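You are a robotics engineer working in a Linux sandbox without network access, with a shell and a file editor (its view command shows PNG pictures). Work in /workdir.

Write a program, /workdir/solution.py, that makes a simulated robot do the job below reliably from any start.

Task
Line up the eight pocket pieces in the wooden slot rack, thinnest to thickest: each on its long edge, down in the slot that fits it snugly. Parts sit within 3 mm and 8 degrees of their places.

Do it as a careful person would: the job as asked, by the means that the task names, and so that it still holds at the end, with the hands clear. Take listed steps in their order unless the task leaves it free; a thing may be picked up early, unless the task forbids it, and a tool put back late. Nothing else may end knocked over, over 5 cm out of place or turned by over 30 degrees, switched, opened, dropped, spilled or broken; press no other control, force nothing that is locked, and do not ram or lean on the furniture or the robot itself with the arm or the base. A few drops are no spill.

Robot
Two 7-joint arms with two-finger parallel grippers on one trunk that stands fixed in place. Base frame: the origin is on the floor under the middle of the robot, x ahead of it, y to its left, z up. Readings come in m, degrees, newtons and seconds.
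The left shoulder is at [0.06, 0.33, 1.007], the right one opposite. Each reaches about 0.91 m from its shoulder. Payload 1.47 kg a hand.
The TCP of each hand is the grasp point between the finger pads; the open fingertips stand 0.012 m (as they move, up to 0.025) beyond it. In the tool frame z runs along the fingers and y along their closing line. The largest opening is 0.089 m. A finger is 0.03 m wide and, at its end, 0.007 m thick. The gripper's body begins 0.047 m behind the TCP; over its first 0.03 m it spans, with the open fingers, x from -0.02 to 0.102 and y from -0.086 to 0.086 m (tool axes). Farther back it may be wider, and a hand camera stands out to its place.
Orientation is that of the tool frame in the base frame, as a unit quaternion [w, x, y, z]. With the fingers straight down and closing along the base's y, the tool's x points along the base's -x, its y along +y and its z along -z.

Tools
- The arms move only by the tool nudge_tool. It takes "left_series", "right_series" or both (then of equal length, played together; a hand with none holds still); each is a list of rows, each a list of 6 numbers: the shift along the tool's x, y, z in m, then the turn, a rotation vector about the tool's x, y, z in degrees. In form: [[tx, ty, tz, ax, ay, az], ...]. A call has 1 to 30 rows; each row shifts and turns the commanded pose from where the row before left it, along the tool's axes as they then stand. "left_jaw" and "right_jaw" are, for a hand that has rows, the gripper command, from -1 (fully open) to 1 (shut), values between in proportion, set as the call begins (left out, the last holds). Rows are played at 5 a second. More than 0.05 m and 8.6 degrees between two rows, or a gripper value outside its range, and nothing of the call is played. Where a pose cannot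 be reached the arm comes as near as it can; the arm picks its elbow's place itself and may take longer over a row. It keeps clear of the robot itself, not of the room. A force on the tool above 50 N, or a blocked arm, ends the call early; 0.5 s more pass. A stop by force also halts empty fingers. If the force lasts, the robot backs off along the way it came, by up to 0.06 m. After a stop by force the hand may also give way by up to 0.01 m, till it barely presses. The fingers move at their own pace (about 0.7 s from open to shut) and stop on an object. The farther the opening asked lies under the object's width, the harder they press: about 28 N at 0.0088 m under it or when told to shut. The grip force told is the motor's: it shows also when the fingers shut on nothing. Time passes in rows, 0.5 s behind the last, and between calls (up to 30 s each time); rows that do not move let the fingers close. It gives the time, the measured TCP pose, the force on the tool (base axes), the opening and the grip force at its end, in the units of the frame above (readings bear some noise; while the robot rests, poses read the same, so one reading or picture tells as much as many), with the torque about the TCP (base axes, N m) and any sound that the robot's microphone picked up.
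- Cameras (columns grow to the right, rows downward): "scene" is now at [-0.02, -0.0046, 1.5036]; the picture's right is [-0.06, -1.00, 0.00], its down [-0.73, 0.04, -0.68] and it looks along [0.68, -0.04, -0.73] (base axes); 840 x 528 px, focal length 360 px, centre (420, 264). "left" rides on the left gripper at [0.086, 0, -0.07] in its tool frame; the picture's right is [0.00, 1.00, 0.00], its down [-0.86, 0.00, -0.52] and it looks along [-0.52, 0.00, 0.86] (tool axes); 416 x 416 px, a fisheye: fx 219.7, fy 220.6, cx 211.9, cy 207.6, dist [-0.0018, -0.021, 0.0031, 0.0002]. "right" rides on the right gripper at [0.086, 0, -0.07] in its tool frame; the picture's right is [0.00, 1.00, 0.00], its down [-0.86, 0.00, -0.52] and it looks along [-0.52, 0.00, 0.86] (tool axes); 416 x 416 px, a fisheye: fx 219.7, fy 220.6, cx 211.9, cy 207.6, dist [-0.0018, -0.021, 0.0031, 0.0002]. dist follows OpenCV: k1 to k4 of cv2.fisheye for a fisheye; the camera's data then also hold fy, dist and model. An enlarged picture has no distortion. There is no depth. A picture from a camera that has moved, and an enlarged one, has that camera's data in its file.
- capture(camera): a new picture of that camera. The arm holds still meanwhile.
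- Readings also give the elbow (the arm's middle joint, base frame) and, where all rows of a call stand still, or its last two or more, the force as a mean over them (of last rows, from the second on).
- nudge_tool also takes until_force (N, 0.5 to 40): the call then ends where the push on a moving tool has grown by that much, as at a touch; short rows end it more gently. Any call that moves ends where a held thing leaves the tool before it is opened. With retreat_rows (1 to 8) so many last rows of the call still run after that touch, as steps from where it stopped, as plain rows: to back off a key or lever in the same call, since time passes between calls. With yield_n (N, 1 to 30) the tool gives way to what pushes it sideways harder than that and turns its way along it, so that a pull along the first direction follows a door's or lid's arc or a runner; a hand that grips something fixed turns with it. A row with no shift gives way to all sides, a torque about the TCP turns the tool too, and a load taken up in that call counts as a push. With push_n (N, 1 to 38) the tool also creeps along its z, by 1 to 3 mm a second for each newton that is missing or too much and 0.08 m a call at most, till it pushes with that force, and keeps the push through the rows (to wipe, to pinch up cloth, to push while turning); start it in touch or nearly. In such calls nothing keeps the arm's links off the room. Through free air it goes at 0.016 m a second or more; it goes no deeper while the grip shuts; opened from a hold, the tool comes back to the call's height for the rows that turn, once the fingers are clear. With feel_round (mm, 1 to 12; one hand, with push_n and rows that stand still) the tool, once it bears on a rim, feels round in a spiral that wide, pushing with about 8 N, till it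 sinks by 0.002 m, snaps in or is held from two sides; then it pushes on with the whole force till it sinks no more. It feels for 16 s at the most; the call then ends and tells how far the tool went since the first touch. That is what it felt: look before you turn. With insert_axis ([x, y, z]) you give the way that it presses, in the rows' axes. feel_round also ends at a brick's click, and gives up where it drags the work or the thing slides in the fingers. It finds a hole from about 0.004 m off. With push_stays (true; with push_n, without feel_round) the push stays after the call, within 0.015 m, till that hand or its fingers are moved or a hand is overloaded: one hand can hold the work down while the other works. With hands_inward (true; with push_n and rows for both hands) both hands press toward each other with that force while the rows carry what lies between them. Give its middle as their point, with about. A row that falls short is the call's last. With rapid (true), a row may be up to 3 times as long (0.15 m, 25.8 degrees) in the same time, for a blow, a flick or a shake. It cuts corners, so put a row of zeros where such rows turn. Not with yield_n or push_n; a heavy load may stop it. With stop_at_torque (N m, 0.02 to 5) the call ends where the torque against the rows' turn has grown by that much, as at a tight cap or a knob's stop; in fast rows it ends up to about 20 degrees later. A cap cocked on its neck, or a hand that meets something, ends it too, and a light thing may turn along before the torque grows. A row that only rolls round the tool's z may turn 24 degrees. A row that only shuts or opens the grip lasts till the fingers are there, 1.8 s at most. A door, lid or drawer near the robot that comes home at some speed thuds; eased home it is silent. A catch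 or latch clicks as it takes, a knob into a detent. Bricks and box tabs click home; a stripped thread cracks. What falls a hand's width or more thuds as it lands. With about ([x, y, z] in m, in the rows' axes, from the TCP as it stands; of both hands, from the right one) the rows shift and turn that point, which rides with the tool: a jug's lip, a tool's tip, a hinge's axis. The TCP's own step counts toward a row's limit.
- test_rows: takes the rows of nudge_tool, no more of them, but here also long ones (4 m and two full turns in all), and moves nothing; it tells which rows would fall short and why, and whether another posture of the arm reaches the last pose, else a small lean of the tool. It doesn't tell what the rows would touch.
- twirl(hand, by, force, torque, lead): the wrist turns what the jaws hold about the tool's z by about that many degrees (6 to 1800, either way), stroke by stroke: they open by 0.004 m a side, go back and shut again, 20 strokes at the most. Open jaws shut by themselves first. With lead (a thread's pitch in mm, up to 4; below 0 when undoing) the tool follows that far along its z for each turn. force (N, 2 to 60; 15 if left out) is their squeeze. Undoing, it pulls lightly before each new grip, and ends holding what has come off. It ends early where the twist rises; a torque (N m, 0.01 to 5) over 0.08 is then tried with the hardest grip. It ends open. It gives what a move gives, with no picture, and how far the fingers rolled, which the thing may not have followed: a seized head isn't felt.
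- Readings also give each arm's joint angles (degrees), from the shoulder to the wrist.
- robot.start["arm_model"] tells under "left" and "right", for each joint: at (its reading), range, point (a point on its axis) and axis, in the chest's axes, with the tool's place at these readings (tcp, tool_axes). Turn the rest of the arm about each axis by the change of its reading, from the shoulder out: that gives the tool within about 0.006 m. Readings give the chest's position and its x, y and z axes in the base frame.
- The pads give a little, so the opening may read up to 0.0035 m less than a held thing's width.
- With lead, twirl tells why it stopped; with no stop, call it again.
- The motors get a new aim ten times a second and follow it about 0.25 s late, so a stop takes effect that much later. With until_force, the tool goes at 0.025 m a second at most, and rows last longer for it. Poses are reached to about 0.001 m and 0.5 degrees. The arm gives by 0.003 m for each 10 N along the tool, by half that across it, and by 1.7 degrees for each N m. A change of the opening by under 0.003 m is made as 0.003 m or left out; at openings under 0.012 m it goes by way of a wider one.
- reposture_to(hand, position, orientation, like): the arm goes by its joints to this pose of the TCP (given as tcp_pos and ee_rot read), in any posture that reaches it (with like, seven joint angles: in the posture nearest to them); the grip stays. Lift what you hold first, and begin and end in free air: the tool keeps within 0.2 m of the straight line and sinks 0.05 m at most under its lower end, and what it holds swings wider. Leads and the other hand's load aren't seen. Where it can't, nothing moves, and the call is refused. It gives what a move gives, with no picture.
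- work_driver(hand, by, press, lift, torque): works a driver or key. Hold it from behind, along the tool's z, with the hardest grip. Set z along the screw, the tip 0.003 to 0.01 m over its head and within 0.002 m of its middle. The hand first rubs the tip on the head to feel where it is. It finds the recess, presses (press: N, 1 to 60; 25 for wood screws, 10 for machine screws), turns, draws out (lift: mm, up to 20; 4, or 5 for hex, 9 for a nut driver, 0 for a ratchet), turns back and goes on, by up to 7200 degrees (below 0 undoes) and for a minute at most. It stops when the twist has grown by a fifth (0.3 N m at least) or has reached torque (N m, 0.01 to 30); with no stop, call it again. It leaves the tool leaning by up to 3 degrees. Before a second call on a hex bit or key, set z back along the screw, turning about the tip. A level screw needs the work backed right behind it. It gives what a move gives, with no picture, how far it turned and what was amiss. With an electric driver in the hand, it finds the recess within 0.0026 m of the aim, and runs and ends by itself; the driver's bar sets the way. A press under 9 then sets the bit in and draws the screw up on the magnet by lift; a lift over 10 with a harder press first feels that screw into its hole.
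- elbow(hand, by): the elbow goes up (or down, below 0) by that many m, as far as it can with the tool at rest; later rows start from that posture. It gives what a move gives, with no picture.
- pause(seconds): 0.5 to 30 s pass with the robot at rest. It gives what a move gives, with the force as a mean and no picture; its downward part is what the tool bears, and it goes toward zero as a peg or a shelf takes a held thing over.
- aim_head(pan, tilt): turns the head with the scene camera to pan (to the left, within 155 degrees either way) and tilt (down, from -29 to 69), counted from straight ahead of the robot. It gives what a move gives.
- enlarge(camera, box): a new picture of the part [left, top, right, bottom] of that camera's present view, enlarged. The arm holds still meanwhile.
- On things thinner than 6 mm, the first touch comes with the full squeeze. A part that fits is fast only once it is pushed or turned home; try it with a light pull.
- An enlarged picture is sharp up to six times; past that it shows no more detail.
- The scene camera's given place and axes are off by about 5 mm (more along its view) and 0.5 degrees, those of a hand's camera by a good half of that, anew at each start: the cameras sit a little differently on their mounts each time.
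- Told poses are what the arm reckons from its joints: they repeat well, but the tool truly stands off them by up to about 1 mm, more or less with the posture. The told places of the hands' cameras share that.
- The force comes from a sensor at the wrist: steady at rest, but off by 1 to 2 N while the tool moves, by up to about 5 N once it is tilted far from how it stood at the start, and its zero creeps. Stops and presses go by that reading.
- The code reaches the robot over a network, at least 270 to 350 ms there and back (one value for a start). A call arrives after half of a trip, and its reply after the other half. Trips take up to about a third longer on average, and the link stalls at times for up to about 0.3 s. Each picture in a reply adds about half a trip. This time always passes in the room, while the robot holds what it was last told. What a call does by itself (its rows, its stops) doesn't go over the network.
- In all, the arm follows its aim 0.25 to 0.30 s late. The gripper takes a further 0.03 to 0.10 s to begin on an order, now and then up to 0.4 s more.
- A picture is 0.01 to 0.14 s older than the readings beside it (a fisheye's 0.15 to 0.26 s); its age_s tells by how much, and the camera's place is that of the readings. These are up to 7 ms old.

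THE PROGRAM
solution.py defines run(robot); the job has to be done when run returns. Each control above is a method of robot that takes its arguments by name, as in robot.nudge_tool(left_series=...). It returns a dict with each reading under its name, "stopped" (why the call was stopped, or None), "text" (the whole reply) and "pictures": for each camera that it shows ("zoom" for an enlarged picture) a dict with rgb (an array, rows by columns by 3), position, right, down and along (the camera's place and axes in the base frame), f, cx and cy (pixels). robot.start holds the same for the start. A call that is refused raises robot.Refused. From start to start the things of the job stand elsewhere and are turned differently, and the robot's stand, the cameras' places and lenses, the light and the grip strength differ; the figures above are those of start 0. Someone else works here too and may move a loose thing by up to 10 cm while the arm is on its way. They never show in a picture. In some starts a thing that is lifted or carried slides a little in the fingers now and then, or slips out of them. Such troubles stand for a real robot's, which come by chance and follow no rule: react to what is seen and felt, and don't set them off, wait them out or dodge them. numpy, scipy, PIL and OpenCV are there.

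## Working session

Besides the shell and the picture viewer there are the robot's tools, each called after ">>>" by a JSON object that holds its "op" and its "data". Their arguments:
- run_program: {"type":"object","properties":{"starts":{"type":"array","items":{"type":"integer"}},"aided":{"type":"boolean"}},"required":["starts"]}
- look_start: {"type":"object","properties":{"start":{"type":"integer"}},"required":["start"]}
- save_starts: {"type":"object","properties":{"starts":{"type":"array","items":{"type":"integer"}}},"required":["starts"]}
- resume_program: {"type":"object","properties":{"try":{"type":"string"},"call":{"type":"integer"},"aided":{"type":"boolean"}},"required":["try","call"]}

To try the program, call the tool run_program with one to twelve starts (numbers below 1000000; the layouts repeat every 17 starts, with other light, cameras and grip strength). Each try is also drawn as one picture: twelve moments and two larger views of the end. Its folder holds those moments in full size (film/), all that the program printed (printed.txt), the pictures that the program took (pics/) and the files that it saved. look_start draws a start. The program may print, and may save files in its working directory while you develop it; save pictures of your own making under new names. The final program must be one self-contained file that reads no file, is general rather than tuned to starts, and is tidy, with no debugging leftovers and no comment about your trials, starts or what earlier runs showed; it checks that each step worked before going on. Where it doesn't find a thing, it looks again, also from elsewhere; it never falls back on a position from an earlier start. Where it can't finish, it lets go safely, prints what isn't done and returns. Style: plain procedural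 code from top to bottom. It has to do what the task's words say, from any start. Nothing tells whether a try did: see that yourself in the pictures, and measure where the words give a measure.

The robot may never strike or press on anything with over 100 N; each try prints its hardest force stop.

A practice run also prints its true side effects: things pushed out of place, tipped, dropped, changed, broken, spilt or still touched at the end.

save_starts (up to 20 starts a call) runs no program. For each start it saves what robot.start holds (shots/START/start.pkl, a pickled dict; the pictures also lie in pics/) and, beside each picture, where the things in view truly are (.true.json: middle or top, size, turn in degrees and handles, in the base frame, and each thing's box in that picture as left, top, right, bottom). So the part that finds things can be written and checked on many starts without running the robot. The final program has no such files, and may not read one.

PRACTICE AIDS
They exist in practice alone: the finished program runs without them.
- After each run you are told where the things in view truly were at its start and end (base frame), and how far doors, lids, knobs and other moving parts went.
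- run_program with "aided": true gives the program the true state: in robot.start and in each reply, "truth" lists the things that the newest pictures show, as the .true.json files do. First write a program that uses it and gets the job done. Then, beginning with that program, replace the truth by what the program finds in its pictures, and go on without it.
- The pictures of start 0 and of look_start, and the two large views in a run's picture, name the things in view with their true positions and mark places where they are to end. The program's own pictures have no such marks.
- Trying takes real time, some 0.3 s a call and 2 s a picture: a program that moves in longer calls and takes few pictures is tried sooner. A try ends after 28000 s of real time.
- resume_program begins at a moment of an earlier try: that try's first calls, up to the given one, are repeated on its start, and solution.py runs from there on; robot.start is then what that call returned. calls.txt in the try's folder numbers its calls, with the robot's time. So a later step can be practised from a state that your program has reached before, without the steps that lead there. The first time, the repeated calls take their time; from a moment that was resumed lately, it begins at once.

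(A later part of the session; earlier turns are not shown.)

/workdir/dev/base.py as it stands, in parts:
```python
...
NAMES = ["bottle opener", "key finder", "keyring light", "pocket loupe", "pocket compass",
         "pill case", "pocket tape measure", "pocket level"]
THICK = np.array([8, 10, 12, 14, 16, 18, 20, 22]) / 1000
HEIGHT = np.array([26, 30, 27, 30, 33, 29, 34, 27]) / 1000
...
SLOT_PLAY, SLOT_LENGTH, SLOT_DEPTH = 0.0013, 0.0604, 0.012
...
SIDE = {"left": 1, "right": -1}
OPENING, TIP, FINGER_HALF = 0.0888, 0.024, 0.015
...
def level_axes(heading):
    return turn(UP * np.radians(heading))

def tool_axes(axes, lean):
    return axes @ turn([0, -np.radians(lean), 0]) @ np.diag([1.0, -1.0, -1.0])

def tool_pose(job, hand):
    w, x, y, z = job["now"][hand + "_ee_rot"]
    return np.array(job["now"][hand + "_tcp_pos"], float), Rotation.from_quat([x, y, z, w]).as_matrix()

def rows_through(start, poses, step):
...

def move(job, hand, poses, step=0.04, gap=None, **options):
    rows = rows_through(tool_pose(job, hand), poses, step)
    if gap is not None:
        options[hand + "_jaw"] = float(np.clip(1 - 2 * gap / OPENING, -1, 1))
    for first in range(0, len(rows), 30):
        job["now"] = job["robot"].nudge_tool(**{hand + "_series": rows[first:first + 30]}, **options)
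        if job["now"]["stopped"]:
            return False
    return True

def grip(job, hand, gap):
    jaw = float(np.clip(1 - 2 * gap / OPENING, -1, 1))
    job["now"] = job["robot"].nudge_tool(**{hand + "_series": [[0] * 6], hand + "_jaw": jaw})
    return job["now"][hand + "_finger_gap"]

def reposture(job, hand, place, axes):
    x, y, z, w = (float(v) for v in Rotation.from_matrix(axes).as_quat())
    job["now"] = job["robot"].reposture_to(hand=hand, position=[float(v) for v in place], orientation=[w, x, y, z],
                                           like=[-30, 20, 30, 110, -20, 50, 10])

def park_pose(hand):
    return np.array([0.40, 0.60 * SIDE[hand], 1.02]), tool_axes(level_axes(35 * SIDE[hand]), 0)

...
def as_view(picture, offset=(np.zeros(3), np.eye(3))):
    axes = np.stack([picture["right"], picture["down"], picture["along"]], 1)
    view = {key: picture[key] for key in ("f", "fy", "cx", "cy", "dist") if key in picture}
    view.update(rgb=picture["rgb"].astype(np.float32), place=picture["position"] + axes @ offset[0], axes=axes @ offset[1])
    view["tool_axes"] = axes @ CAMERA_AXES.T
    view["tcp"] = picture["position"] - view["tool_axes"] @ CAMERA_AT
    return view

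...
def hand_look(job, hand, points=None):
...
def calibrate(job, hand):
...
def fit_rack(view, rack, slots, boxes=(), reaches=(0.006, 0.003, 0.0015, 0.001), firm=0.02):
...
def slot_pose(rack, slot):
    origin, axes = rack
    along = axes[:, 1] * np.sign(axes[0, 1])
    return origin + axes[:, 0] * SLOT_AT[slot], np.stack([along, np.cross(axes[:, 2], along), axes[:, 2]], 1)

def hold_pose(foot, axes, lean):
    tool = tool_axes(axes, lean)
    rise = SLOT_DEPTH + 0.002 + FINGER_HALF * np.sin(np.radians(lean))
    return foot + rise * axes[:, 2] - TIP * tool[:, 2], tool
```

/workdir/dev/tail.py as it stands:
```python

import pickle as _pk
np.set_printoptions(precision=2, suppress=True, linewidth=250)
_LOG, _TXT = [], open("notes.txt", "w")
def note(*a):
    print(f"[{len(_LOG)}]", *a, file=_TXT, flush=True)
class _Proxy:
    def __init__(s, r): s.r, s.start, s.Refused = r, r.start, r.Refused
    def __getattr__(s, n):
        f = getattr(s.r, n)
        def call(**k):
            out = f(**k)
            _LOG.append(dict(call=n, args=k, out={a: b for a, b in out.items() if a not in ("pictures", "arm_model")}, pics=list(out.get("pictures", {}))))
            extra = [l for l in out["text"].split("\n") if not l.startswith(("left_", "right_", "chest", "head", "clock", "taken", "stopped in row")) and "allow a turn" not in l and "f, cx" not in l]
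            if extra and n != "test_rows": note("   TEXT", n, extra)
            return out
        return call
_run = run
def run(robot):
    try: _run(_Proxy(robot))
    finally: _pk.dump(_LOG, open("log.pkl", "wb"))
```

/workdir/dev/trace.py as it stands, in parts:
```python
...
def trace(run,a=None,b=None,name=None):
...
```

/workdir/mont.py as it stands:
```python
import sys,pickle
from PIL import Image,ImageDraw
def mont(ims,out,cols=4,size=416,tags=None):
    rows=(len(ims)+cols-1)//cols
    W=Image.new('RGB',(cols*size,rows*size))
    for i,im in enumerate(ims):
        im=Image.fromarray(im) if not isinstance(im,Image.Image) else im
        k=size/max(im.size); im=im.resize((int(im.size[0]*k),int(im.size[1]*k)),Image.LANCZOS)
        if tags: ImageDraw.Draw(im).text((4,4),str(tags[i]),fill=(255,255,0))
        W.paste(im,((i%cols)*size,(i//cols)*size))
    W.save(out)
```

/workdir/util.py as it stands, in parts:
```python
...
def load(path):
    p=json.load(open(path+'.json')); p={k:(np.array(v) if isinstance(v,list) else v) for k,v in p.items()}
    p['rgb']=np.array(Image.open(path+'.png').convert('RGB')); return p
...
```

```bash
cd /workdir && cat > dev/track.py <<'E'
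import sys,pickle,numpy as np
from scipy.spatial.transform import Rotation as Rot
np.set_printoptions(precision=2,suppress=True,linewidth=200)
L=pickle.load(open(sys.argv[1]+'/log.pkl','rb'))
h='left'; prev=None; cmd=None
for k,l in enumerate(L[:int(sys.argv[2])]):
    o=l['out']
    if h+'_tcp_pos' not in o: continue
    q=o[h+'_ee_rot']; R=Rot.from_quat([*q[1:],q[0]]).as_matrix(); p=np.array(o[h+'_tcp_pos'])
    if l['call']=='nudge_tool' and h+'_series' in l['args']:
        def play(p0,R0):
            for r in l['args'][h+'_series']:
                p0=p0+R0@r[:3]; R0=R0@Rot.from_rotvec(np.radians(r[3:])).as_matrix()
            return p0,R0
        a=play(*prev); cmd=play(*cmd)
        print(k+1,len(l['args'][h+'_series']),'rebased',(p-a[0])*1000,np.degrees(Rot.from_matrix(R@a[1].T).as_rotvec()),'carried',(p-cmd[0])*1000,np.degrees(Rot.from_matrix(R@cmd[1].T).as_rotvec()),(o['stopped'] or '')[:20], q)
        if o['stopped']: cmd=(p,R)
    elif l['call']=='reposture_to':
        cmd=(p,R)
    elif prev is not None: print(k+1,l['call'],(p-prev[0])*1000)
    prev=(p,R)
E
python3 dev/track.py runs/007_start2 72
```

```text
3 aim_head [0. 0. 0.]
6 pause [0. 0. 0.]
8 pause [0. 0. 0.]
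12 10 rebased [ 0.3 -0.5 -1.5] [-0.21  0.14  0.03] carried [ 0.3 -0.5 -1.5] [-0.21  0.14  0.03]  [0.002, 0.994, -0.113, -0.001]
14 pause [-0.1 -0.5  0.3]
15 2 rebased [0.  0.1 0.6] [-0.11  0.01  0.03] carried [ 0.2 -0.9 -0.6] [-0.23  0.03  0.06]  [0.001, 0.994, -0.113, 0.0]
16 5 rebased [ 0.1  0.  -0.5] [-0.21  0.14  0.03] carried [ 0.27 -1.14 -1.1 ] [-0.44  0.17  0.09]  [0.002, 0.994, -0.113, -0.001]
17 1 rebased [0.  0.  0.4] [ 0.1  -0.13  0.  ] carried [ 0.27 -1.14 -0.7 ] [-0.34  0.04  0.09]  [0.001, 0.994, -0.113, 0.0]
19 19 rebased [-0.3   0.15 -2.15] [ 0.48 -0.17 -0.11] carried [ 0.74 -0.74  0.09] [ 0.14 -0.13 -0.02]  [-0.002, 0.986, 0.169, 0.002]
21 pause [-0.4 -0.1  0.4]
22 5 rebased [-0.34 -0.24 -0.33] [-0.06  0.24 -0.1 ] carried [ 0.09 -1.08  0.24] [-0.04  0.08 -0.12]  [0.002, 0.986, 0.169, -0.002]
23 7 rebased [1.15 0.43 3.67] [-0.06  0.24 -0.1 ] carried [ 1.21 -0.66  3.91] [-0.1   0.32 -0.22] stopped in row 7 (le [0.002, 0.986, 0.169, -0.002]
24 1 rebased [-1.1  0.2  0.2] [0. 0. 0.] carried [-1.1  0.2  0.2] [0. 0. 0.]  [0.002, 0.986, 0.169, -0.002]
25 3 rebased [-0.2 -0.4 -0.9] [0. 0. 0.] carried [-1.3 -0.2 -0.7] [0. 0. 0.]  [0.002, 0.986, 0.169, -0.002]
27 12 rebased [-1.1  0.1  0.4] [ 0.   -0.11  0.21] carried [-2.4 -0.1 -0.3] [ 0.   -0.11  0.21]  [0.0, 1.0, 0.028, 0.001]
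29 pause [ 0.1 -0.1 -0.3]
30 2 rebased [-0.2  0.   0.1] [ 0.   -0.11  0.32] carried [-2.5 -0.2 -0.5] [-0.11 -0.23  0.53]  [0.0, 1.0, 0.029, 0.001]
31 5 rebased [-0.2 -0.9  0.1] [-0.12  0.11 -0.36] carried [-2.46 -1.21 -0.4 ] [-0.23 -0.12  0.17]  [0.001, 1.0, 0.023, -0.001]
32 1 rebased [0.  0.2 0.2] [0.   0.   0.11] carried [-2.46 -1.01 -0.2 ] [-0.23 -0.12  0.28]  [0.001, 1.0, 0.024, -0.001]
34 14 rebased [ 0.02  0.37 -1.78] [ 0.43  0.09 -0.21] carried [-0.9  -0.36 -0.61] [ 0.2  -0.03  0.07]  [-0.002, 0.986, 0.168, 0.0]
36 pause [-0.7 -0.4  0.4]
37 5 rebased [ 0.51 -0.22  0.41] [-0.1  -0.21  0.4 ] carried [-1.08 -0.89  0.24] [-0.01 -0.26  0.47]  [0.003, 0.985, 0.173, 0.002]
38 1 rebased [-0.4   0.99 -0.99] [-0.18  0.24 -0.3 ] carried [-1.47  0.09 -0.75] [-0.19 -0.01  0.17]  [0.003, 0.986, 0.167, -0.002]
39 1 rebased [ 0.5  -0.41  0.31] [ 0.37 -0.24  0.17] carried [-0.96 -0.32 -0.43] [ 0.18 -0.26  0.34]  [-0.001, 0.985, 0.171, 0.003]
40 7 rebased [ 0.58 -0.35 16.01] [ 0.24 -0.15  0.06] carried [-0.3  -0.61 15.58] [ 0.41 -0.41  0.4 ] stopped in row 4 (le [0.0, 0.985, 0.17, 0.002]
41 4 rebased [-0.48  0.57 -0.48] [-0.31  0.31  0.03] carried [-0.48  0.57 -0.48] [-0.31  0.31  0.03]  [0.004, 0.985, 0.17, -0.003]
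43 pause [ 0.2 -0.4  0.3]
44 5 rebased [-0.01 -0.57  0.36] [ 0.13 -0.27  0.07] carried [-0.47 -0.56 -0.02] [-0.18  0.04  0.1 ]  [0.001, 0.985, 0.17, 0.003]
45 1 rebased [-0.22  0.63  0.26] [ 0.13 -0.27  0.07] carried [-0.69  0.07  0.24] [-0.04 -0.23  0.17]  [0.001, 0.985, 0.17, 0.003]
46 1 rebased [ 0.18 -0.46 -0.34] [-0.32  0.35 -0.4 ] carried [-0.5  -0.39 -0.09] [-0.37  0.12 -0.23]  [0.004, 0.986, 0.166, -0.003]
47 6 rebased [ 0.56  0.5  15.36] [-0.21  0.37 -0.4 ] carried [ 0.02 -0.01 15.27] [-0.58  0.49 -0.63] stopped in row 3 (le [0.003, 0.986, 0.166, -0.003]
48 4 rebased [-0.08 -0.83  0.22] [0.07 0.14 0.03] carried [-0.08 -0.83  0.22] [0.07 0.14 0.03]  [0.001, 0.985, 0.17, -0.001]
50 pause [-0.5  0.6 -0.1]
51 5 rebased [0.24 0.1  0.84] [ 0.01 -0.29  0.53] carried [-0.39 -0.14  0.9 ] [ 0.08 -0.14  0.43]  [0.002, 0.985, 0.174, 0.003]
52 7 rebased [ 0.21 -0.04 15.84] [ 0.12 -0.27 -0.05] carried [-0.13 -0.15 16.74] [ 0.2  -0.41  0.38] stopped in row 4 (le [0.001, 0.986, 0.169, 0.003]
53 4 rebased [ 0.12  0.27 -0.08] [-0.02  0.01  0.03] carried [ 0.12  0.27 -0.08] [-0.02  0.01  0.03]  [0.002, 0.985, 0.17, 0.0]
55 1 rebased [ 0.2 -0.2  0.1] [0. 0. 0.] carried [0.32 0.07 0.02] [-0.02  0.01  0.03]  [0.002, 0.985, 0.17, 0.0]
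57 pause [0. 0. 0.]
58 12 rebased [-1.2  0.1 -0.3] [-0.34  0.12 -0.09] carried [-1.13  0.17 -0.44] [-0.36  0.13 -0.06]  [0.003, 1.0, -0.027, -0.001]
60 pause [-0.1 -0.3 -0.3]
61 2 rebased [0.2 0.1 0.3] [ 0.23 -0.01  0.02] carried [-1.03 -0.03 -0.45] [-0.02  0.13  0.08]  [-0.002, 1.0, -0.026, 0.0]
62 5 rebased [-0.5 -0.6 -0.6] [-0.34  0.24  0.02] carried [-1.66 -0.65 -1.05] [-0.36  0.36  0.1 ]  [0.003, 1.0, -0.026, -0.002]
63 1 rebased [0.  0.1 0.1] [ 0.11 -0.   -0.  ] carried [-1.66 -0.55 -0.95] [-0.24  0.36  0.1 ]  [0.002, 1.0, -0.026, -0.002]
65 16 rebased [ 0.44  0.57 -0.91] [ 0.35 -0.23  0.3 ] carried [-0.19  0.24 -0.14] [0.11 0.13 0.4 ]  [-0.001, 0.985, 0.172, 0.003]
67 pause [ 0.   0.  -0.1]
68 5 rebased [ 0.37 -0.21  0.25] [-0.24 -0.06 -0.22] carried [ 0.01  0.16 -0.1 ] [-0.26  0.16  0.07]  [0.004, 0.986, 0.167, 0.001]
69 1 rebased [ 0.46 -0.6   0.35] [ 0.24 -0.1   0.25] carried [ 0.47 -0.44  0.25] [-0.03  0.07  0.32]  [0.0, 0.985, 0.171, 0.002]
70 1 rebased [-0.74  0.7   0.05] [-0.24 -0.06 -0.22] carried [-0.28  0.25  0.3 ] [-0.26  0.    0.09]  [0.004, 0.986, 0.167, 0.001]
71 7 rebased [0.62 0.46 3.95] [0.22 0.02 0.25] carried [0.35 0.64 4.25] [-0.04  0.02  0.34] stopped in row 7 (le [0.0, 0.985, 0.171, 0.001]
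72 1 rebased [-0.1  0.   0. ] [0. 0. 0.] carried [-0.1  0.   0. ] [0. 0. 0.]  [0.0, 0.985, 0.171, 0.001]
```

```bash
cd /workdir && ls runs/007_start2/pics | head -60; head -60 runs/007_start2/calls.txt | cut -c1-150
```

```text
000_left.json
000_left.png
000_right.json
000_right.png
000_scene.json
000_scene.png
005_scene.json
005_scene.png
006_zoom.json
006_zoom.png
008_zoom.json
008_zoom.png
012_zoom.json
012_zoom.png
013_left.json
013_left.png
015_zoom.json
015_zoom.png
022_zoom.json
022_zoom.png
025_zoom.json
025_zoom.png
032_zoom.json
032_zoom.png
035_zoom.json
035_zoom.png
041_zoom.json
041_zoom.png
044_zoom.json
044_zoom.png
052_zoom.json
052_zoom.png
061_zoom.json
061_zoom.png
067_left.json
067_left.png
070_scene.json
070_scene.png
073_zoom.json
073_zoom.png
080_zoom.json
080_zoom.png
082_zoom.json
082_zoom.png
092_zoom.json
092_zoom.png
095_zoom.json
095_zoom.png
101_zoom.json
101_zoom.png
103_zoom.json
103_zoom.png
110_zoom.json
110_zoom.png
114_zoom.json
114_zoom.png
115_right.json
115_right.png
117_zoom.json
117_zoom.png
1 3.9 s reposture_to
2 7.9 s reposture_to
3 9.3 s aim_head
4 9.7 s capture
5 10.2 s enlarge
6 11.7 s pause
7 12.2 s enlarge
8 13.7 s pause
9 16.4 s reposture_to
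10 16.8 s enlarge
11 17.3 s capture
12 21.0 s nudge_tool
13 21.4 s enlarge
14 22.9 s pause
15 24.2 s nudge_tool
16 26.1 s nudge_tool
17 27.4 s nudge_tool
18 27.9 s enlarge
19 32.8 s nudge_tool
20 33.1 s enlarge
21 34.7 s pause
22 36.7 s nudge_tool
23 39.3 s nudge_tool
24 40.7 s nudge_tool
25 42.3 s nudge_tool
26 42.6 s enlarge
27 46.5 s nudge_tool
28 46.8 s enlarge
29 48.3 s pause
30 49.7 s nudge_tool
31 51.6 s nudge_tool
32 53.6 s nudge_tool
33 53.9 s enlarge
34 57.8 s nudge_tool
35 58.1 s enlarge
36 59.6 s pause
37 61.6 s nudge_tool
38 62.7 s nudge_tool
39 63.8 s nudge_tool
40 65.5 s nudge_tool
41 67.2 s nudge_tool
42 67.6 s enlarge
43 69.1 s pause
44 71.1 s nudge_tool
45 72.2 s nudge_tool
46 73.3 s nudge_tool
47 74.8 s nudge_tool
48 76.6 s nudge_tool
49 77.0 s enlarge
50 78.5 s pause
51 80.5 s nudge_tool
52 82.2 s nudge_tool
53 83.9 s nudge_tool
54 84.2 s capture
55 85.9 s nudge_tool
56 86.2 s capture
57 87.8 s pause
58 91.1 s nudge_tool
59 91.5 s enlarge
60 93.0 s pause
```

```bash
cd /workdir && python3 -c "
from mont import mont
from PIL import Image
r='runs/007_start2/pics/'
n=['035_zoom','041_zoom','044_zoom','052_zoom','061_zoom','067_left']
mont([Image.open(r+k+'.png').convert('RGB') for k in n],'pics/m.png',3,520,n)
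"; python3 - <<'E'
import sys; sys.path.insert(0,'/workdir/dev')
from trace import trace
trace('/workdir/runs/007_start2',30,54)
E
```

```text
7_start2 32 nudge_tool 53.6 pocket loupe rel None -> [  0.2 -23.3   1. ] gap 0.014 28.0 tcp [493.8 298.3 806.3] F [0.7, 0.1, 0.6] 
7_start2 34 nudge_tool 57.8 pocket loupe rel [  0.2 -23.3   1. ] -> [  0.1 -23.1   1. ] gap 0.014 27.7 tcp [506.8 -39.8 862.1] F [0.4, 0.3, -0.3] 
7_start2 36 pause 59.6 pocket loupe rel [  0.1 -23.1   1. ] -> [ -0.  -23.5   1. ] gap 0.014 28.2 tcp [506.1 -40.2 862.5] F [0.2, -0.1, -0.6] 
7_start2 37 nudge_tool 61.6 pocket loupe rel [ -0.  -23.5   1. ] -> [  0.6 -22.9   0. ] gap 0.014 28.1 tcp [535.4 -30.2 831.9] F [0.7, 0.1, -0.5] 
7_start2 38 nudge_tool 62.7 pocket loupe rel [  0.6 -22.9   0. ] -> [  0.5 -23.5   1. ] gap 0.014 28.1 tcp [534.5 -29.  829.5] F [0.6, 0.7, -0.3] 
7_start2 39 nudge_tool 63.8 pocket loupe rel [  0.5 -23.5   1. ] -> [  0.7 -22.8   1. ] gap 0.014 27.7 tcp [535.4 -30.4 829.8] F [0.5, 0.2, -0.3] 
7_start2 40 nudge_tool 65.5 pocket loupe rel [  0.7 -22.8   1. ] -> [  0.6 -23.5   1. ] gap 0.014 27.7 tcp [535.5 -30.4 827.5] F [0.3, 0.7, 0.0] stopped in row 4 (left hand): the force on the tool changed by as much as was asked; the commanded p
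7_start2 41 nudge_tool 67.2 pocket loupe rel [  0.6 -23.5   1. ] -> [ -0.4 -23.4   0. ] gap 0.014 28.0 tcp [506.3 -39.6 863.4] F [0.4, 0.4, -0.5] 
7_start2 43 pause 69.1 pocket loupe rel [ -0.4 -23.4   0. ] -> [  0.5 -22.7   0. ] gap 0.014 28.7 tcp [506.5 -40.  863.7] F [0.4, 0.0, -0.2] 
7_start2 44 nudge_tool 71.1 pocket loupe rel [  0.5 -22.7   0. ] -> [  0.2 -22.9   1. ] gap 0.014 27.7 tcp [534.8 -31.  831.9] F [0.4, 0.2, -0.3] 
7_start2 45 nudge_tool 72.2 pocket loupe rel [  0.2 -22.9   1. ] -> [  0.6 -22.8   1. ] gap 0.014 28.2 tcp [534.6 -29.8 830.8] F [0.3, -0.1, -0.3] 
7_start2 46 nudge_tool 73.3 pocket loupe rel [  0.6 -22.8   1. ] -> [ -0.  -23.2   0. ] gap 0.014 27.1 tcp [535.  -30.9 829.2] F [0.5, 0.2, 0.0] 
7_start2 47 nudge_tool 74.8 pocket loupe rel [ -0.  -23.2   0. ] -> [ -0.4 -22.9   0. ] gap 0.014 27.7 tcp [535.4 -30.  826.9] F [-0.1, 1.0, -0.3] stopped in row 3 (left hand): the force on the tool changed by as much as was asked; the commanded p
7_start2 48 nudge_tool 76.6 pocket loupe rel [ -0.4 -22.9   0. ] -> [  0.3 -23.1   0. ] gap 0.014 28.2 tcp [506.7 -41.  864.1] F [0.7, -0.1, -0.2] 
7_start2 50 pause 78.5 pocket loupe rel [  0.3 -23.1   0. ] -> [ -0.1 -23.    0. ] gap 0.014 28.4 tcp [506.2 -40.4 864. ] F [0.6, 0.2, -0.4] 
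7_start2 51 nudge_tool 80.5 pocket loupe rel [ -0.1 -23.    0. ] -> [ -0.1 -23.4   1. ] gap 0.014 28.2 tcp [535.1 -30.  832.4] F [0.3, -0.1, -0.3] 
7_start2 52 nudge_tool 82.2 pocket loupe rel [ -0.1 -23.4   1. ] -> [ -0.  -23.4   0. ] gap 0.014 28.2 tcp [535.1 -30.2 827.4] F [0.4, 0.6, 0.0] stopped in row 4 (left hand): the force on the tool changed by as much as was asked; the commanded p
7_start2 53 nudge_tool 83.9 pocket loupe rel [ -0.  -23.4   0. ] -> [  0.1 -22.8   0. ] gap 0.014 28.3 tcp [506.9 -39.9 863.8] F [0.5, 0.1, -0.5] 
7_start2 55 nudge_tool 85.9 pocket loupe rel [  0.1 -22.8   0. ] -> [ 15.1 -63.9  24. ] gap 0.0604 0.0 tcp [507.1 -40.1 863.9] F [0.5, 0.1, 0.0] 
```

View /workdir/pics/m.png

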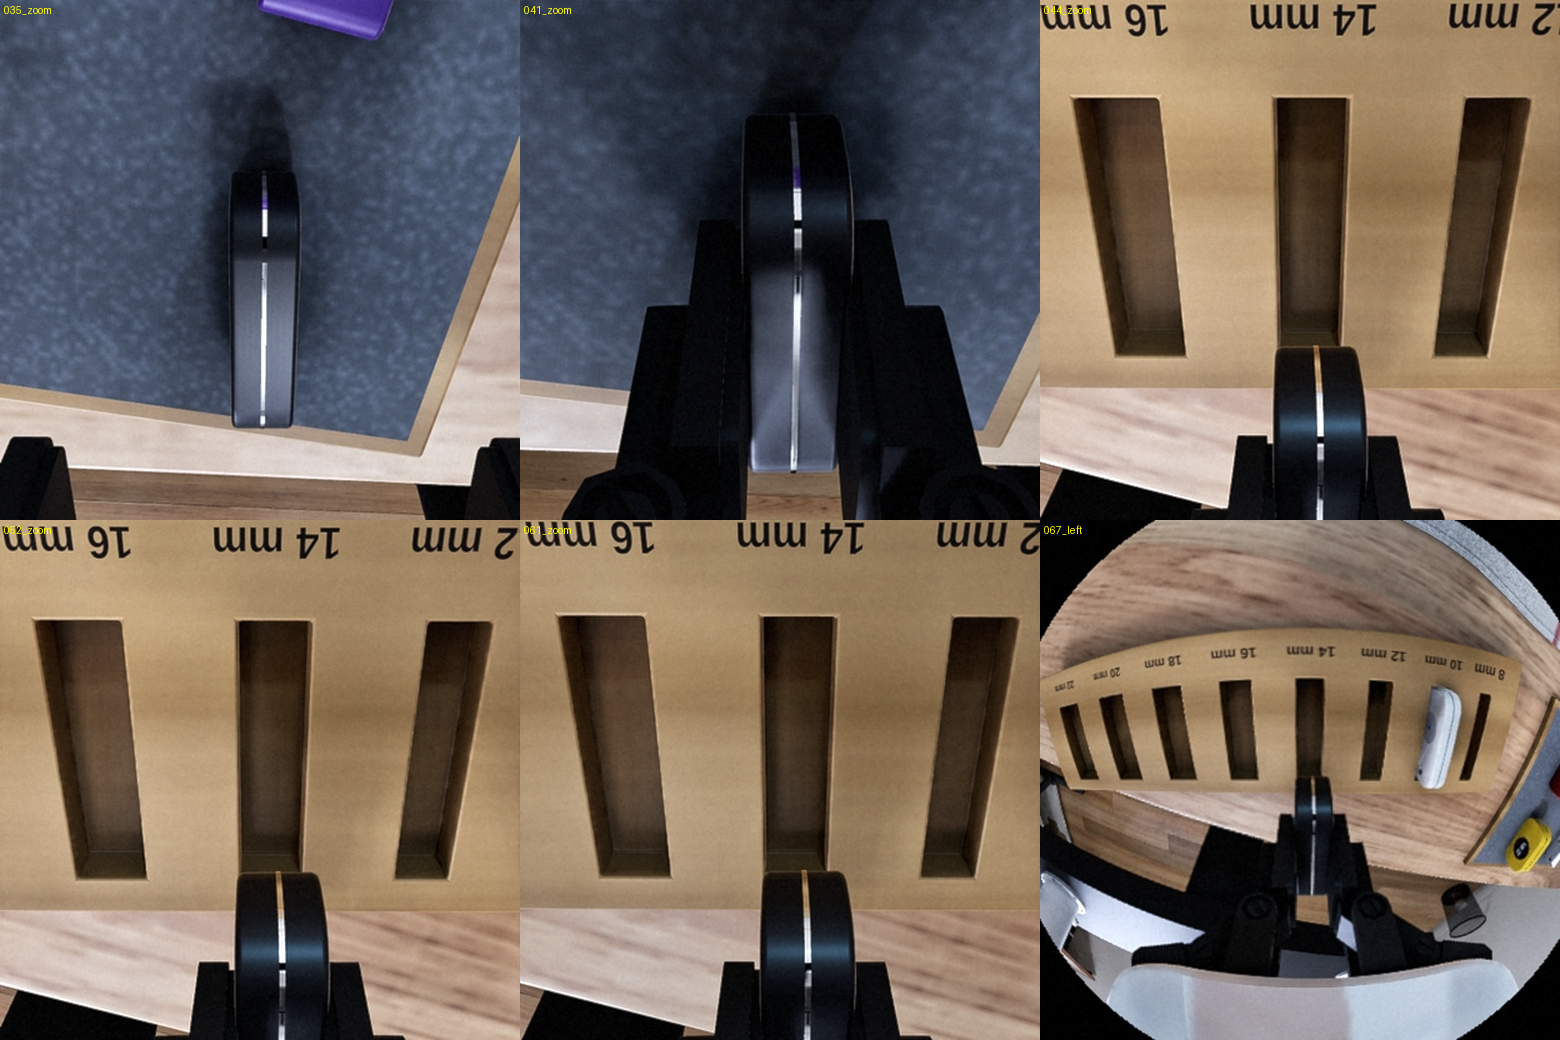

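```bash
cd /workdir && python3 - <<'E'
import pickle,glob,collections
S=collections.Counter()
import re
for f in glob.glob('runs/007*/log.pkl'):
    for l in pickle.load(open(f,'rb')):
        s=l['out'].get('stopped')
        if s: S[re.sub(r'[-\d.]+','#',s)]+=1
for k,v in S.items(): print(v,k)
L=pickle.load(open('runs/007_start2/log.pkl','rb'))
print(L[39]['out']['text'][:1500]); print([k for k in L[39]['out']])
E
grep -n "INSERT\|FAILED\|rack wide\|calib" runs/007_start{5,15,21}/notes.txt | cut -c6-170
```

```text
51 stopped in row # (left hand): the force on the tool changed by as much as was asked; the commanded pose now lies on the row's line, as far along as the tool got
47 stopped in row # (right hand): the force on the tool changed by as much as was asked; the commanded pose now lies on the row's line, as far along as the tool got
1 stopped in row # (right hand): the arm was blocked; the commanded pose is now the measured one
1 stopped in row # (right hand): the held thing left the tool; the commanded pose is now the measured one
clock: 65.5
left_tcp_pos: [0.5355, -0.0304, 0.8275]
left_ee_rot: [0.0, 0.985, 0.17, 0.002]
left_contact_force: [0.3, 0.7, 0.0]
left_moment: [-0.01, 0.06, -0.01]
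left_finger_gap: 0.014
left_grip_force: 27.7
left_joint angles: [3.7, 41.1, 42.3, 93.8, -31.8, 57.6, 76.1]
left_elbow: [0.279, 0.2801, 1.202]
right_tcp_pos: [0.4001, -0.5998, 1.0198]
right_ee_rot: [-0.001, 0.954, -0.298, -0.003]
right_contact_force: [0.2, -0.3, 0.2]
right_moment: [0.02, 0.02, -0.01]
right_finger_gap: 0.0888
right_grip_force: 0.0
right_joint angles: [-40.8, -8.3, 2.2, 117.1, 0.3, 71.4, -4.0]
right_elbow: [0.0689, -0.3349, 1.304]
left joints allow a turn about the tool's z of: [270.0, -150.0]
chest position: [0.0, 0.0, 1.0069]
chest axes: [[1.0, 0.0, 0.0], [0.0, 1.0, 0.0], [0.0, 0.0, 1.0]]
head pan, tilt: [0.1, 48.0]
stopped in row 4 (left hand): the force on the tool changed by as much as was asked; the commanded pose now lies on the row's line, as far along as the tool got
['stopped', 'text', 'clock', 'left_tcp_pos', 'left_ee_rot', 'left_contact_force', 'left_moment', 'left_finger_gap', 'left_grip_force', 'left_joint angles', 'left_elbow', 'right_tcp_pos', 'right_ee_rot', 'right_contact_force', 'right_moment', 'right_finger_gap', 'right_grip_force', 'right_joint angles', 'right_elbow', "left joints allow a turn about the tool's z of", 'chest position', 'chest axes', 'head pan, tilt', 'stopped in row 4 (left hand)', 'truth']
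007_start5/notes.txt:1:[10] calib left (array([-0.39, -2.67, -4.89,  0.02, -0.02, -0.04]), np.float64(0.01820048976079327))
007_start5/notes.txt:2:[11] rack wide (181, 256) [-0.21 -0.11 -1.33 -0.23 -1.13  0.16]
007_start5/notes.txt:6:[23] INSERT 7 stop [1.37 0.69 5.4 ] [2.2, -1.0, 0.7] 0.0221
007_start5/notes.txt:10:[29] INSERT 7 stop [1.4  0.15 7.06] [2.2, -0.9, 1.2] 0.0221
007_start5/notes.txt:13:[34] INSERT 7 stop [0.92 0.05 6.49] [3.2, -1.2, 1.1] 0.0221
007_start5/notes.txt:14:[35] FAILED 7
007_start5/notes.txt:20:[53] INSERT 4 stop [ 0.01 -0.16  0.78] [0.5, -0.5, 1.1] 0.016
007_start5/notes.txt:25:[69] INSERT 3 stop [0.9  0.02 2.28] [2.7, -1.2, 0.1] 0.0141
007_start5/notes.txt:30:[85] INSERT 1 stop [0.58 0.21 5.47] [0.2, -0.9, 1.1] 0.0101
007_start5/notes.txt:33:[90] INSERT 1 stop [ 1.2  -0.29  5.46] [0.0, -0.6, 0.2] 0.0101
007_start5/notes.txt:36:[95] INSERT 1 stop [1.29 0.27 5.76] [0.1, -0.4, 0.5] 0.0101
007_start5/notes.txt:37:[96] FAILED 1
007_start5/notes.txt:38:[103] calib right (array([ 0.26, -0.28,  1.12,  0.02, -0.  , -0.06]), np.float64(0.016093733122885784))
007_start5/notes.txt:39:[104] rack wide (119, 192) [-0.26 -0.07 -2.6  -0.22 -1.38 -0.16]
007_start5/notes.txt:46:[118] INSERT 2 stop [0.18 0.18 3.46] [-0.4, -0.4, 0.7] 0.012
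007_start5/notes.txt:52:[135] INSERT 5 stop [ 0.26 -0.34  1.37] [-0.6, -1.1, 0.7] 0.0181
007_start5/notes.txt:60:[152] INSERT 6 stop [-1.3  15.87 23.39] [0.5, 1.5, 0.6] 0.0199
007_start5/notes.txt:71:[159] INSERT 6 stop [ 0.58 -1.85  1.05] [-0.2, 0.5, 0.4] 0.0199
007_start15/notes.txt:1:[10] calib left (array([0.62, 0.7 , 5.63, 0.01, 0.02, 0.29]), np.float64(0.011738824087747698))
007_start15/notes.txt:2:[11] rack wide (179, 256) [-1.97  0.14 -0.43  0.29  0.02  0.17]
007_start15/notes.txt:6:[23] INSERT 7 free [ 0.02 -0.14  0.6 ] [-0.2, 0.8, 4.8] 0.0218
007_start15/notes.txt:12:[40] INSERT 4 free [-0.03 -0.58  0.52] [-1.6, -1.4, 4.9] 0.0159
007_start15/notes.txt:18:[57] INSERT 3 free [ 0.32 -0.    0.73] [-1.7, 0.8, 4.7] 0.0141
007_start15/notes.txt:22:[72] INSERT 1 stop [ 0.56 -0.56  0.93] [0.0, -0.7, 1.1] 0.01
007_start15/notes.txt:23:[78] calib right (array([-1.82,  2.92, -1.08, -0.05, -0.02,  0.12]), np.float64(0.027996431649482))
007_start15/notes.txt:24:[79] rack wide (88, 128) [-1.79  1.45 -0.34 -0.07 -0.    0.  ]
007_start15/notes.txt:31:[93] INSERT 2 stop [-0.09 -0.8   0.34] [-0.6, 0.4, -0.2] 0.0118
007_start15/notes.txt:36:[109] INSERT 5 stop [ 1.5   0.38 14.21] [-0.8, 0.7, 0.2] 0.0181
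007_start15/notes.txt:41:[116] INSERT 5 stop [-1.32 -0.79  3.1 ] [-1.2, -1.8, 0.3] 0.0181
007_start15/notes.txt:45:[131] INSERT 6 stop [ 1.05  0.66 10.42] [-0.6, 0.2, 0.0] 0.02
007_start15/notes.txt:49:[137] INSERT 6 stop [ 0.57  0.58 10.5 ] [-0.8, 0.5, 0.2] 0.02
007_start15/notes.txt:54:[144] INSERT 6 stop [ 0.43  0.84 10.6 ] [0.1, 0.5, -0.2] 0.02
007_start15/notes.txt:55:[145] FAILED 6
007_start21/notes.txt:1:[10] calib left (array([-1.51,  1.98,  0.68, -0.01, -0.  ,  0.03]), np.float64(0.03630733221867483))
007_start21/notes.txt:2:[11] rack wide (152, 256) [-0.77 -1.27 -2.12 -1.06  0.45  0.01]
007_start21/notes.txt:6:[23] INSERT 7 stop [ 0.39 -0.49  1.25] [0.1, 0.2, 1.7] 0.022
007_start21/notes.txt:12:[40] INSERT 4 stop [ 0.57 -0.43  5.49] [0.2, -2.9, 0.3] 0.0161
007_start21/notes.txt:15:[45] INSERT 4 stop [ 0.66 -0.37  5.49] [0.6, -0.3, 0.7] 0.0161
007_start21/notes.txt:20:[52] INSERT 4 stop [ 0.91 -1.01  6.43] [-0.1, -0.9, 0.7] 0.0161
007_start21/notes.txt:21:[53] FAILED 4
007_start21/notes.txt:25:[69] INSERT 3 stop [-0.13 -0.58  1.11] [0.5, -0.5, 0.4] 0.0139
007_start21/notes.txt:29:[84] INSERT 1 stop [ 0.61 -0.47  4.68] [0.6, -0.2, 0.9] 0.0099
007_start21/notes.txt:30:[90] calib right (array([-2.65, -0.14, -2.7 ,  0.01, -0.02,  0.29]), np.float64(0.01909812606180801))
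007_start21/notes.txt:31:[91] rack wide (91, 160) [-1.04 -0.21 -2.45  1.16 -0.21  0.23]
007_start21/notes.txt:34:[99] FAILED 0
007_start21/notes.txt:38:[115] INSERT 2 stop [-0.25  0.21  2.95] [-0.7, -0.2, 0.8] 0.0121
007_start21/notes.txt:42:[130] INSERT 5 stop [0.5  0.13 2.35] [-1.1, -0.6, 0.7] 0.018
007_start21/notes.txt:46:[145] INSERT 6 stop [-0.39 -0.42 -0.67] [-0.8, -2.6, 1.6] 0.0201
```

```bash
cd /workdir && python3 - <<'E'
s=open('dev/base.py').read()
old=s[s.index('def move(job'):s.index('def grip(job')]
new='''def settle_aim(job, hand, aim):
    place, axes = tool_pose(job, hand)
    close = np.linalg.norm(place - aim[0]) < 0.004 and Rotation.from_matrix(axes.T @ aim[1]).magnitude() < 0.025
    job["aim"][hand] = aim if close else (place, axes)

def move(job, hand, poses, step=0.04, gap=None, **options):
    if gap is not None:
        options[hand + "_jaw"] = float(np.clip(1 - 2 * gap / OPENING, -1, 1))
    start = job["aim"][hand]
    rows = rows_through(start, poses, step)
    for first in range(0, len(rows), 30):
        job["now"] = job["robot"].nudge_tool(**{hand + "_series": rows[first:first + 30]}, **options)
        if job["now"]["stopped"]:
            place, axes = tool_pose(job, hand)
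            if "row's line" in job["now"]["stopped"]:
                way = poses[-1][0] - start[0]
                place, axes = start[0] + way * ((place - start[0]) @ way) / (way @ way), poses[-1][1]
            settle_aim(job, hand, (place, axes))
            return False
    settle_aim(job, hand, poses[-1])
    return True

'''
s=s.replace(old,new)
s=s.replace('''like=[-30, 20, 30, 110, -20, 50, 10])
''','''like=[-30, 20, 30, 110, -20, 50, 10])
    settle_aim(job, hand, (place, axes))
''')
open('dev/base.py','w').write(s)
E
cat > dev/exp1.py <<'E'

def truth(job):
    for t in job["now"].get("truth", []): job["T"][t["name"]] = t
    return job["T"]
def true_rack(job):
    t = truth(job)["slot rack"]; R = level_axes(t["yaw"])
    return np.array(t["centre"]) + [0, 0, 0.015] + R[:, 1] * 0.0075, R
def run(robot):
    job = dict(robot=robot, now=robot.start, T={}, aim={}, offset={h: (np.zeros(3), np.eye(3)) for h in SIDE},
               lens={h: as_view(robot.start["pictures"][h]) for h in SIDE})
    truth(job)
    for hand in SIDE: reposture(job, hand, *park_pose(hand))
    robot.aim_head(pan=0, tilt=48); robot.capture(camera="scene"); job["now"] = robot.pause(seconds=0.5)
    rack = true_rack(job); hand, sg, i, lean = "left", 1, 3, 0
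    s, A = slot_pose(rack, 3)
    R = tool_axes(A, 20); reposture(job, hand, rack[0] + [-0.07, 0.08 * sg, 0.13], R)
    note("calib", hand, calibrate(job, hand))
    rack, q, x = fit_rack(hand_look(job, hand), rack, range(8)); note("rack wide", q, x)
    t = truth(job)[NAMES[i]]; B = level_axes((t["yaw"] + 180) % 180 - 90); foot = np.array([*t["centre"][:2], t["foot_top_z"][0]])
    p, R = hold_pose(foot, B, lean)
    move(job, hand, [(p + [0, 0, 0.06], R)], gap=0.06)
    move(job, hand, [(p + [0, 0, 0.02], R), (p, R)], step=0.015, gap=THICK[i] + 0.024)
    grip(job, hand, 0)
    s, A = slot_pose(rack, i)
    hp, hR = hold_pose(s + [0, 0, 0.036] - A[:, 0] * 0.03, A, lean)
    move(job, hand, [(np.r_[p[:2], hp[2]], R), (hp, hR)], step=0.03)
    def look(foot):
        view = hand_look(job, hand, s + np.array([[a, b, 0.0] for a in (-0.06, 0.045) for b in (-0.055, 0.055)]) @ A.T)
        here, hereR = view["tcp"], view["tool_axes"]
        boxes = [(here + hereR @ [0, 0, -0.03], hereR, np.array([0.02, THICK[i] / 2 + 0.014, 0.057])),
                 (foot + [0, 0, HEIGHT[i] / 2], A, np.array([0.034, THICK[i] / 2 + 0.003, HEIGHT[i] / 2 + 0.003]))]
        return view, fit_rack(view, rack, range(8), boxes, firm=0.2)
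    view, (rack, q, x) = look(s + [0, 0, 0.036] - A[:, 0] * 0.03); note("rack", q, x)
    s, A = slot_pose(rack, i)
    trials = [(0, d) for d in (-1.5, -1.2, -0.9, -0.6, -0.3, 0, 0.3, 0.6, 0.9, 1.2, 1.5)] + [(d, 0) for d in (-4, -3, -2, -1, 1, 2, 3, 4)]
    for dx, dy in trials:
        f = s + A @ [dx / 1000, dy / 1000, 0.004]
        mp, mR = hold_pose(f, A, lean)
        move(job, hand, [(mp + A[:, 2] * 0.015, mR), (mp, mR)], step=0.015)
        view, (r2, q, x) = look(f); s2, A2 = slot_pose(r2, i)
        m0, _ = hold_pose(s2, A2, lean)
        ev = A2.T @ (view["tcp"] + TIP * view["tool_axes"][:, 2] - m0 - TIP * _[:, 2]) * 1000
        er = np.degrees(A2.T @ Rotation.from_matrix(view["tool_axes"] @ _.T).as_rotvec())
        free = move(job, hand, [(mp - A[:, 2] * 0.022, mR)], step=0.003, until_force=6)
        here, hereR = tool_pose(job, hand); e = A.T @ (here - hold_pose(s - A[:, 2] * SLOT_DEPTH, A, lean)[0]) * 1000
        note("try", dx, dy, "seen", ev, er, q, x[:3], "INSERT", free, e, job["now"][hand + "_contact_force"], job["now"][hand + "_moment"])
        if e[2] > 4:
            job["now"] = robot.nudge_tool(left_series=[[0] * 6], push_n=10, feel_round=4, insert_axis=[float(v) for v in mR.T @ -A[:, 2]])
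            here, hereR = tool_pose(job, hand); e = A.T @ (here - hold_pose(s - A[:, 2] * SLOT_DEPTH, A, lean)[0]) * 1000
            note("   FEEL", e, job["now"]["stopped"], job["now"][hand + "_contact_force"], job["now"]["clock"], truth(job)[NAMES[i]]["tilt"], truth(job)["slot rack"]["centre"])
            job["aim"][hand] = (here, hereR)
        move(job, hand, [(job["aim"][hand][0] + A[:, 2] * 0.02, job["aim"][hand][1])], step=0.01)
E
cat dev/base.py dev/exp1.py dev/tail.py > solution.py
```

```text
(no output)
```

>>> {"op": "run_program", "data": {"starts": [2], "aided": true}}

```text
start 2: the program ran to its end; ended at 159 s after 94 calls; force stops 0; side effects: lineup loupe is still touched; picture: runs/008_start2/film.png
truly, at the start (base frame, m): slot rack middle [0.531, 0.006, 0.775], turned 109.0 degrees; bottle opener middle [0.517, -0.373, 0.781], turned -75.0 degrees; key finder middle [0.594, 0.378, 0.783], turned -103.0 degrees; keyring light middle [0.595, -0.273, 0.781], turned 89.0 degrees; pocket loupe middle [0.494, 0.299, 0.783], turned -87.0 degrees; pocket compass middle [0.504, 0.389, 0.784], turned 87.0 degrees; pill case middle [0.606, -0.362, 0.782], turned -92.0 degrees; pocket tape measure middle [0.506, -0.283, 0.785], turned -80.0 degrees; pocket level middle [0.583, 0.289, 0.781], turned -101.0 degrees; line-up parts board middle [0.544, 0.339, 0.764], turned -97.0 degrees; line-up parts board middle [0.556, -0.323, 0.764], turned -83.0 degrees; pocket scale middle [0.772, 0.398, 0.769], turned -93.0 degrees
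truly, at the end (base frame, m): slot rack middle [0.531, 0.006, 0.775], turned 109.0 degrees; bottle opener middle [0.517, -0.373, 0.781], turned -75.0 degrees; key finder middle [0.594, 0.378, 0.783], turned -103.0 degrees; keyring light middle [0.595, -0.273, 0.781], turned 89.0 degrees; pocket loupe middle [0.538, -0.029, 0.813], turned -71.0 degrees; pocket compass middle [0.504, 0.389, 0.784], turned 87.0 degrees; pill case middle [0.606, -0.362, 0.782], turned -92.0 degrees; pocket tape measure middle [0.506, -0.283, 0.785], turned -80.0 degrees; pocket level middle [0.583, 0.289, 0.781], turned -101.0 degrees; line-up parts board middle [0.556, -0.323, 0.764], turned -83.0 degrees; striped linen tea towel middle [0.891, 0.0, 0.761], its own corners [[0.681, 0.305, 0.761], [0.684, -0.295, 0.761], [1.106, -0.299, 0.761], [1.104, 0.301, 0.762]], 100% lying open; line-up parts board middle [0.544, 0.339, 0.764], turned -97.0 degrees; carabiner gate middle [0.706, -0.38, 0.767], turned to -0.0 degrees (shut 0.0, open 32.0); steel carabiner middle [0.719, -0.379, 0.767], turned -82.0 degrees; capsule cap middle [0.72, -0.447, 0.802], turned -90.0 degrees; yellow fob light middle [0.717, -0.489, 0.768], turned -29.0 degrees
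truly, parts that move: caliper slider slides from 0 (shut) to 150 (open) mm: -0 at the start, -0 to -0 on the way, -0 at the end; tare key slides from 0 (shut) to 2 (open) mm: -0 at the start, -0 to -0 on the way, -0 at the end; scale power key slides from 0 (shut) to 2 (open) mm: -0 at the start, -0 to -0 on the way, -0 at the end; carabiner gate turns from 0 (shut) to 32 (open) degrees: -0 at the start, -0 to -0 on the way, -0 at the end
```

```bash
cd /workdir && cut -c1-330 runs/008_start2/notes.txt
```

```text
[7] calib left (array([-3.35, -1.49,  4.29,  0.02, -0.05, -0.14]), np.float64(0.007285872270309011))
[8] rack wide (186, 256) [-0.9  -0.1   0.13  0.21  0.35  0.46]
[13] rack (90, 90) [ 0.54  0.7  -0.48 -0.36 -0.03  0.12]
[16] try 0 -1.5 seen [ 0.24 -1.43  4.3 ] [-0.11 -0.12 -0.15] (68, 68) [-0.35 -0.08 -0.06] INSERT False [ 1.12 -0.36 11.62] [-0.1, 0.6, 0.2] [0.03, 0.04, -0.01]
[17]    TEXT nudge_tool ['the left tool went since the first touch: [-0.0007, 0.0008, -0.0114]']
[17]    FEEL [0.6  0.09 0.53] stopped in row 1 (left hand): it sank and bears again, or is held from two sides; the commanded pose is now the measured one [0.7, -0.1, 1.4] 33.9 1 [0.531, 0.006, 0.775]
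[21] try 0 -1.2 seen [ 0.11 -2.03  3.69] [-0.31  0.05 -0.24] (68, 68) [ 0.03  0.2  -0.1 ] INSERT False [ 0.46 -1.93 12.32] [0.6, -0.1, 0.4] [0.02, 0.07, 0.0]
[22]    TEXT nudge_tool ['the left tool went since the first touch: [-0.0006, 0.002, -0.0118]']
[22]    FEEL [0.6  0.41 0.33] stopped in row 1 (left hand): it sank and bears again, or is held from two sides; the commanded pose is now the measured one [0.7, 0.3, 1.9] 45.6 1 [0.531, 0.006, 0.775]
[26] try 0 -0.9 seen [-0.43 -1.5   4.07] [ 0.06 -0.19  0.14] (68, 69) [-0.3  -0.04 -0.1 ] INSERT False [-0.04 -1.54 12.52] [0.7, 0.0, 0.5] [-0.03, 0.08, 0.0]
[27]    TEXT nudge_tool ['the left tool went since the first touch: [-0.0008, 0.003, -0.0119]']
[27]    FEEL [0.58 0.95 0.33] stopped in row 1 (left hand): it sank and bears again, or is held from two sides; the commanded pose is now the measured one [1.1, 0.1, 1.7] 57.0 1 [0.531, 0.006, 0.775]
[31] try 0 -0.6 seen [-0.42 -1.62  4.1 ] [-0.48  0.03 -0.09] (68, 68) [-0.16 -0.27 -0.1 ] INSERT False [ 0.19 -1.51 12.32] [0.4, 0.1, 0.7] [-0.04, 0.03, 0.0]
[32]    TEXT nudge_tool ['the left tool went since the first touch: [0.0004, 0.0022, -0.0119]']
[32]    FEEL [ 1.6  -0.05  0.42] stopped in row 1 (left hand): it sank and bears again, or is held from two sides; the commanded pose is now the measured one [-0.1, -0.2, 1.4] 66.6 0 [0.531, 0.006, 0.775]
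[36] try 0 -0.3 seen [-0.25 -0.48  3.54] [-0.2   0.   -0.11] (68, 68) [-0.27  0.17 -0.12] INSERT False [0.5  0.13 0.43] [0.3, 0.3, 0.7] [-0.01, 0.06, 0.0]
[40] try 0 0 seen [ 0.5  -0.17  3.43] [-0.14  0.03 -0.07] (64, 69) [-0.21 -0.14 -0.15] INSERT False [ 0.75 -0.07  0.53] [0.3, 0.5, 0.3] [-0.02, 0.07, -0.01]
[44] try 0 0.3 seen [ 0.41 -0.26  3.33] [-0.17 -0.13 -0.08] (70, 70) [-0.15 -0.07 -0.17] INSERT False [ 0.5  -0.19  0.63] [0.4, 0.8, 0.3] [-0.02, 0.06, -0.01]
[48] try 0 0.6 seen [-0.05 -0.25  3.44] [-0.16  0.01 -0.12] (71, 71) [-0.16 -0.23 -0.09] INSERT False [0.54 0.22 0.63] [0.6, -0.1, 0.3] [0.0, 0.06, 0.0]
[52] try 0 0.9 seen [0.19 0.35 3.85] [-0.14  0.03 -0.1 ] (69, 69) [-0.26 -0.07 -0.18] INSERT False [0.49 0.98 0.43] [1.2, -0.7, -0.2] [-0.03, 0.06, -0.04]
[56] try 0 1.2 seen [0.15 0.67 3.61] [-0.13  0.01 -0.11] (70, 70) [-0.22 -0.03 -0.26] INSERT False [0.67 0.6  0.43] [0.7, -0.2, 0.7] [0.01, 0.07, 0.0]
[60] try 0 1.5 seen [0.03 1.31 3.48] [-0.12  0.03 -0.09] (66, 69) [-0.32 -0.13 -0.01] INSERT False [0.64 0.82 0.53] [0.6, -0.4, 1.0] [-0.05, 0.03, -0.02]
[64] try -4 0 seen [-4.2  -0.47  3.53] [-0.17  0.02 -0.11] (74, 74) [-0.04  0.01  0.08] INSERT False [0.2  0.76 0.63] [0.7, 0.1, 1.0] [-0.03, 0.02, 0.0]
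[68] try -3 0 seen [-3.04 -0.5   4.23] [-0.22 -0.29  0.06] (69, 70) [0.07 0.06 0.09] INSERT False [0.22 0.23 0.33] [1.3, 0.4, 0.4] [-0.03, 0.11, 0.0]
[72] try -2 0 seen [ 1.15 -0.4   3.32] [-0.18 -0.34  0.25] (68, 69) [-0.26  0.04 -0.19] INSERT False [1.04 0.15 0.63] [0.7, 0.3, 0.5] [-0.01, 0.12, 0.0]
[76] try -1 0 seen [1.77 0.07 3.75] [-0.19 -0.33  0.23] (66, 68) [-0.24  0.16 -0.11] INSERT False [1.99 0.13 0.42] [0.6, 0.5, 0.8] [-0.02, 0.14, -0.01]
[80] try 1 0 seen [ 3.94 -0.55  3.62] [-0.21 -0.34  0.19] (67, 67) [-0.07 -0.12 -0.07] INSERT False [ 2.46 -0.04  0.52] [-1.5, -1.4, 0.6] [0.0, 0.19, -0.02]
[84] try 2 0 seen [ 4.81 -0.23  2.89] [-0.19 -0.32  0.19] (67, 67) [ 0.01 -0.12  0.17] INSERT False [4.29 0.24 6.92] [-1.0, -0.1, 0.5] [-0.04, 0.08, 0.0]
[85]    TEXT nudge_tool ['the left tool went since the first touch: [-0.0019, 0.0003, -0.0066]']
[85]    FEEL [2.64 1.06 0.53] stopped in row 1 (left hand): it sank and bears again, or is held from two sides; the commanded pose is now the measured one [-0.4, -0.6, 0.7] 145.9 1 [0.531, 0.006, 0.775]
[89] try 3 0 seen [ 2.82 -0.25  3.3 ] [ 0.02 -0.11 -0.18] (67, 69) [-0.42  0.07 -0.25] INSERT False [ 2.33 -0.1   0.62] [0.2, 0.4, 0.0] [-0.02, 0.08, 0.01]
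[93] try 4 0 seen [ 3.79 -0.7   4.07] [ 0.05 -0.12 -0.19] (64, 68) [-0.12  0.41 -1.41] INSERT False [ 2.58 -0.29  0.32] [-2.0, 1.4, 1.5] [0.0, 0.14, 0.02]
```

```bash
cd /workdir && python3 - <<'E'
from PIL import Image
import glob
runs=sorted(glob.glob('runs/007_*'))
W=Image.new('RGB',(4*480,6*302))
for k,r in enumerate(runs):
    z=sorted(glob.glob(r+'/pics/*zoom.png'))[:2]
    for j,f in enumerate(z):
        W.paste(Image.open(f).resize((480,302),Image.LANCZOS),(((k%2)*2+j)*480,(k//2)*302))
W.save('pics/m.png'); print(runs)
E
```

```text
['runs/007_start0', 'runs/007_start13', 'runs/007_start15', 'runs/007_start2', 'runs/007_start21', 'runs/007_start23', 'runs/007_start29', 'runs/007_start3', 'runs/007_start33', 'runs/007_start5', 'runs/007_start7', 'runs/007_start8']
```

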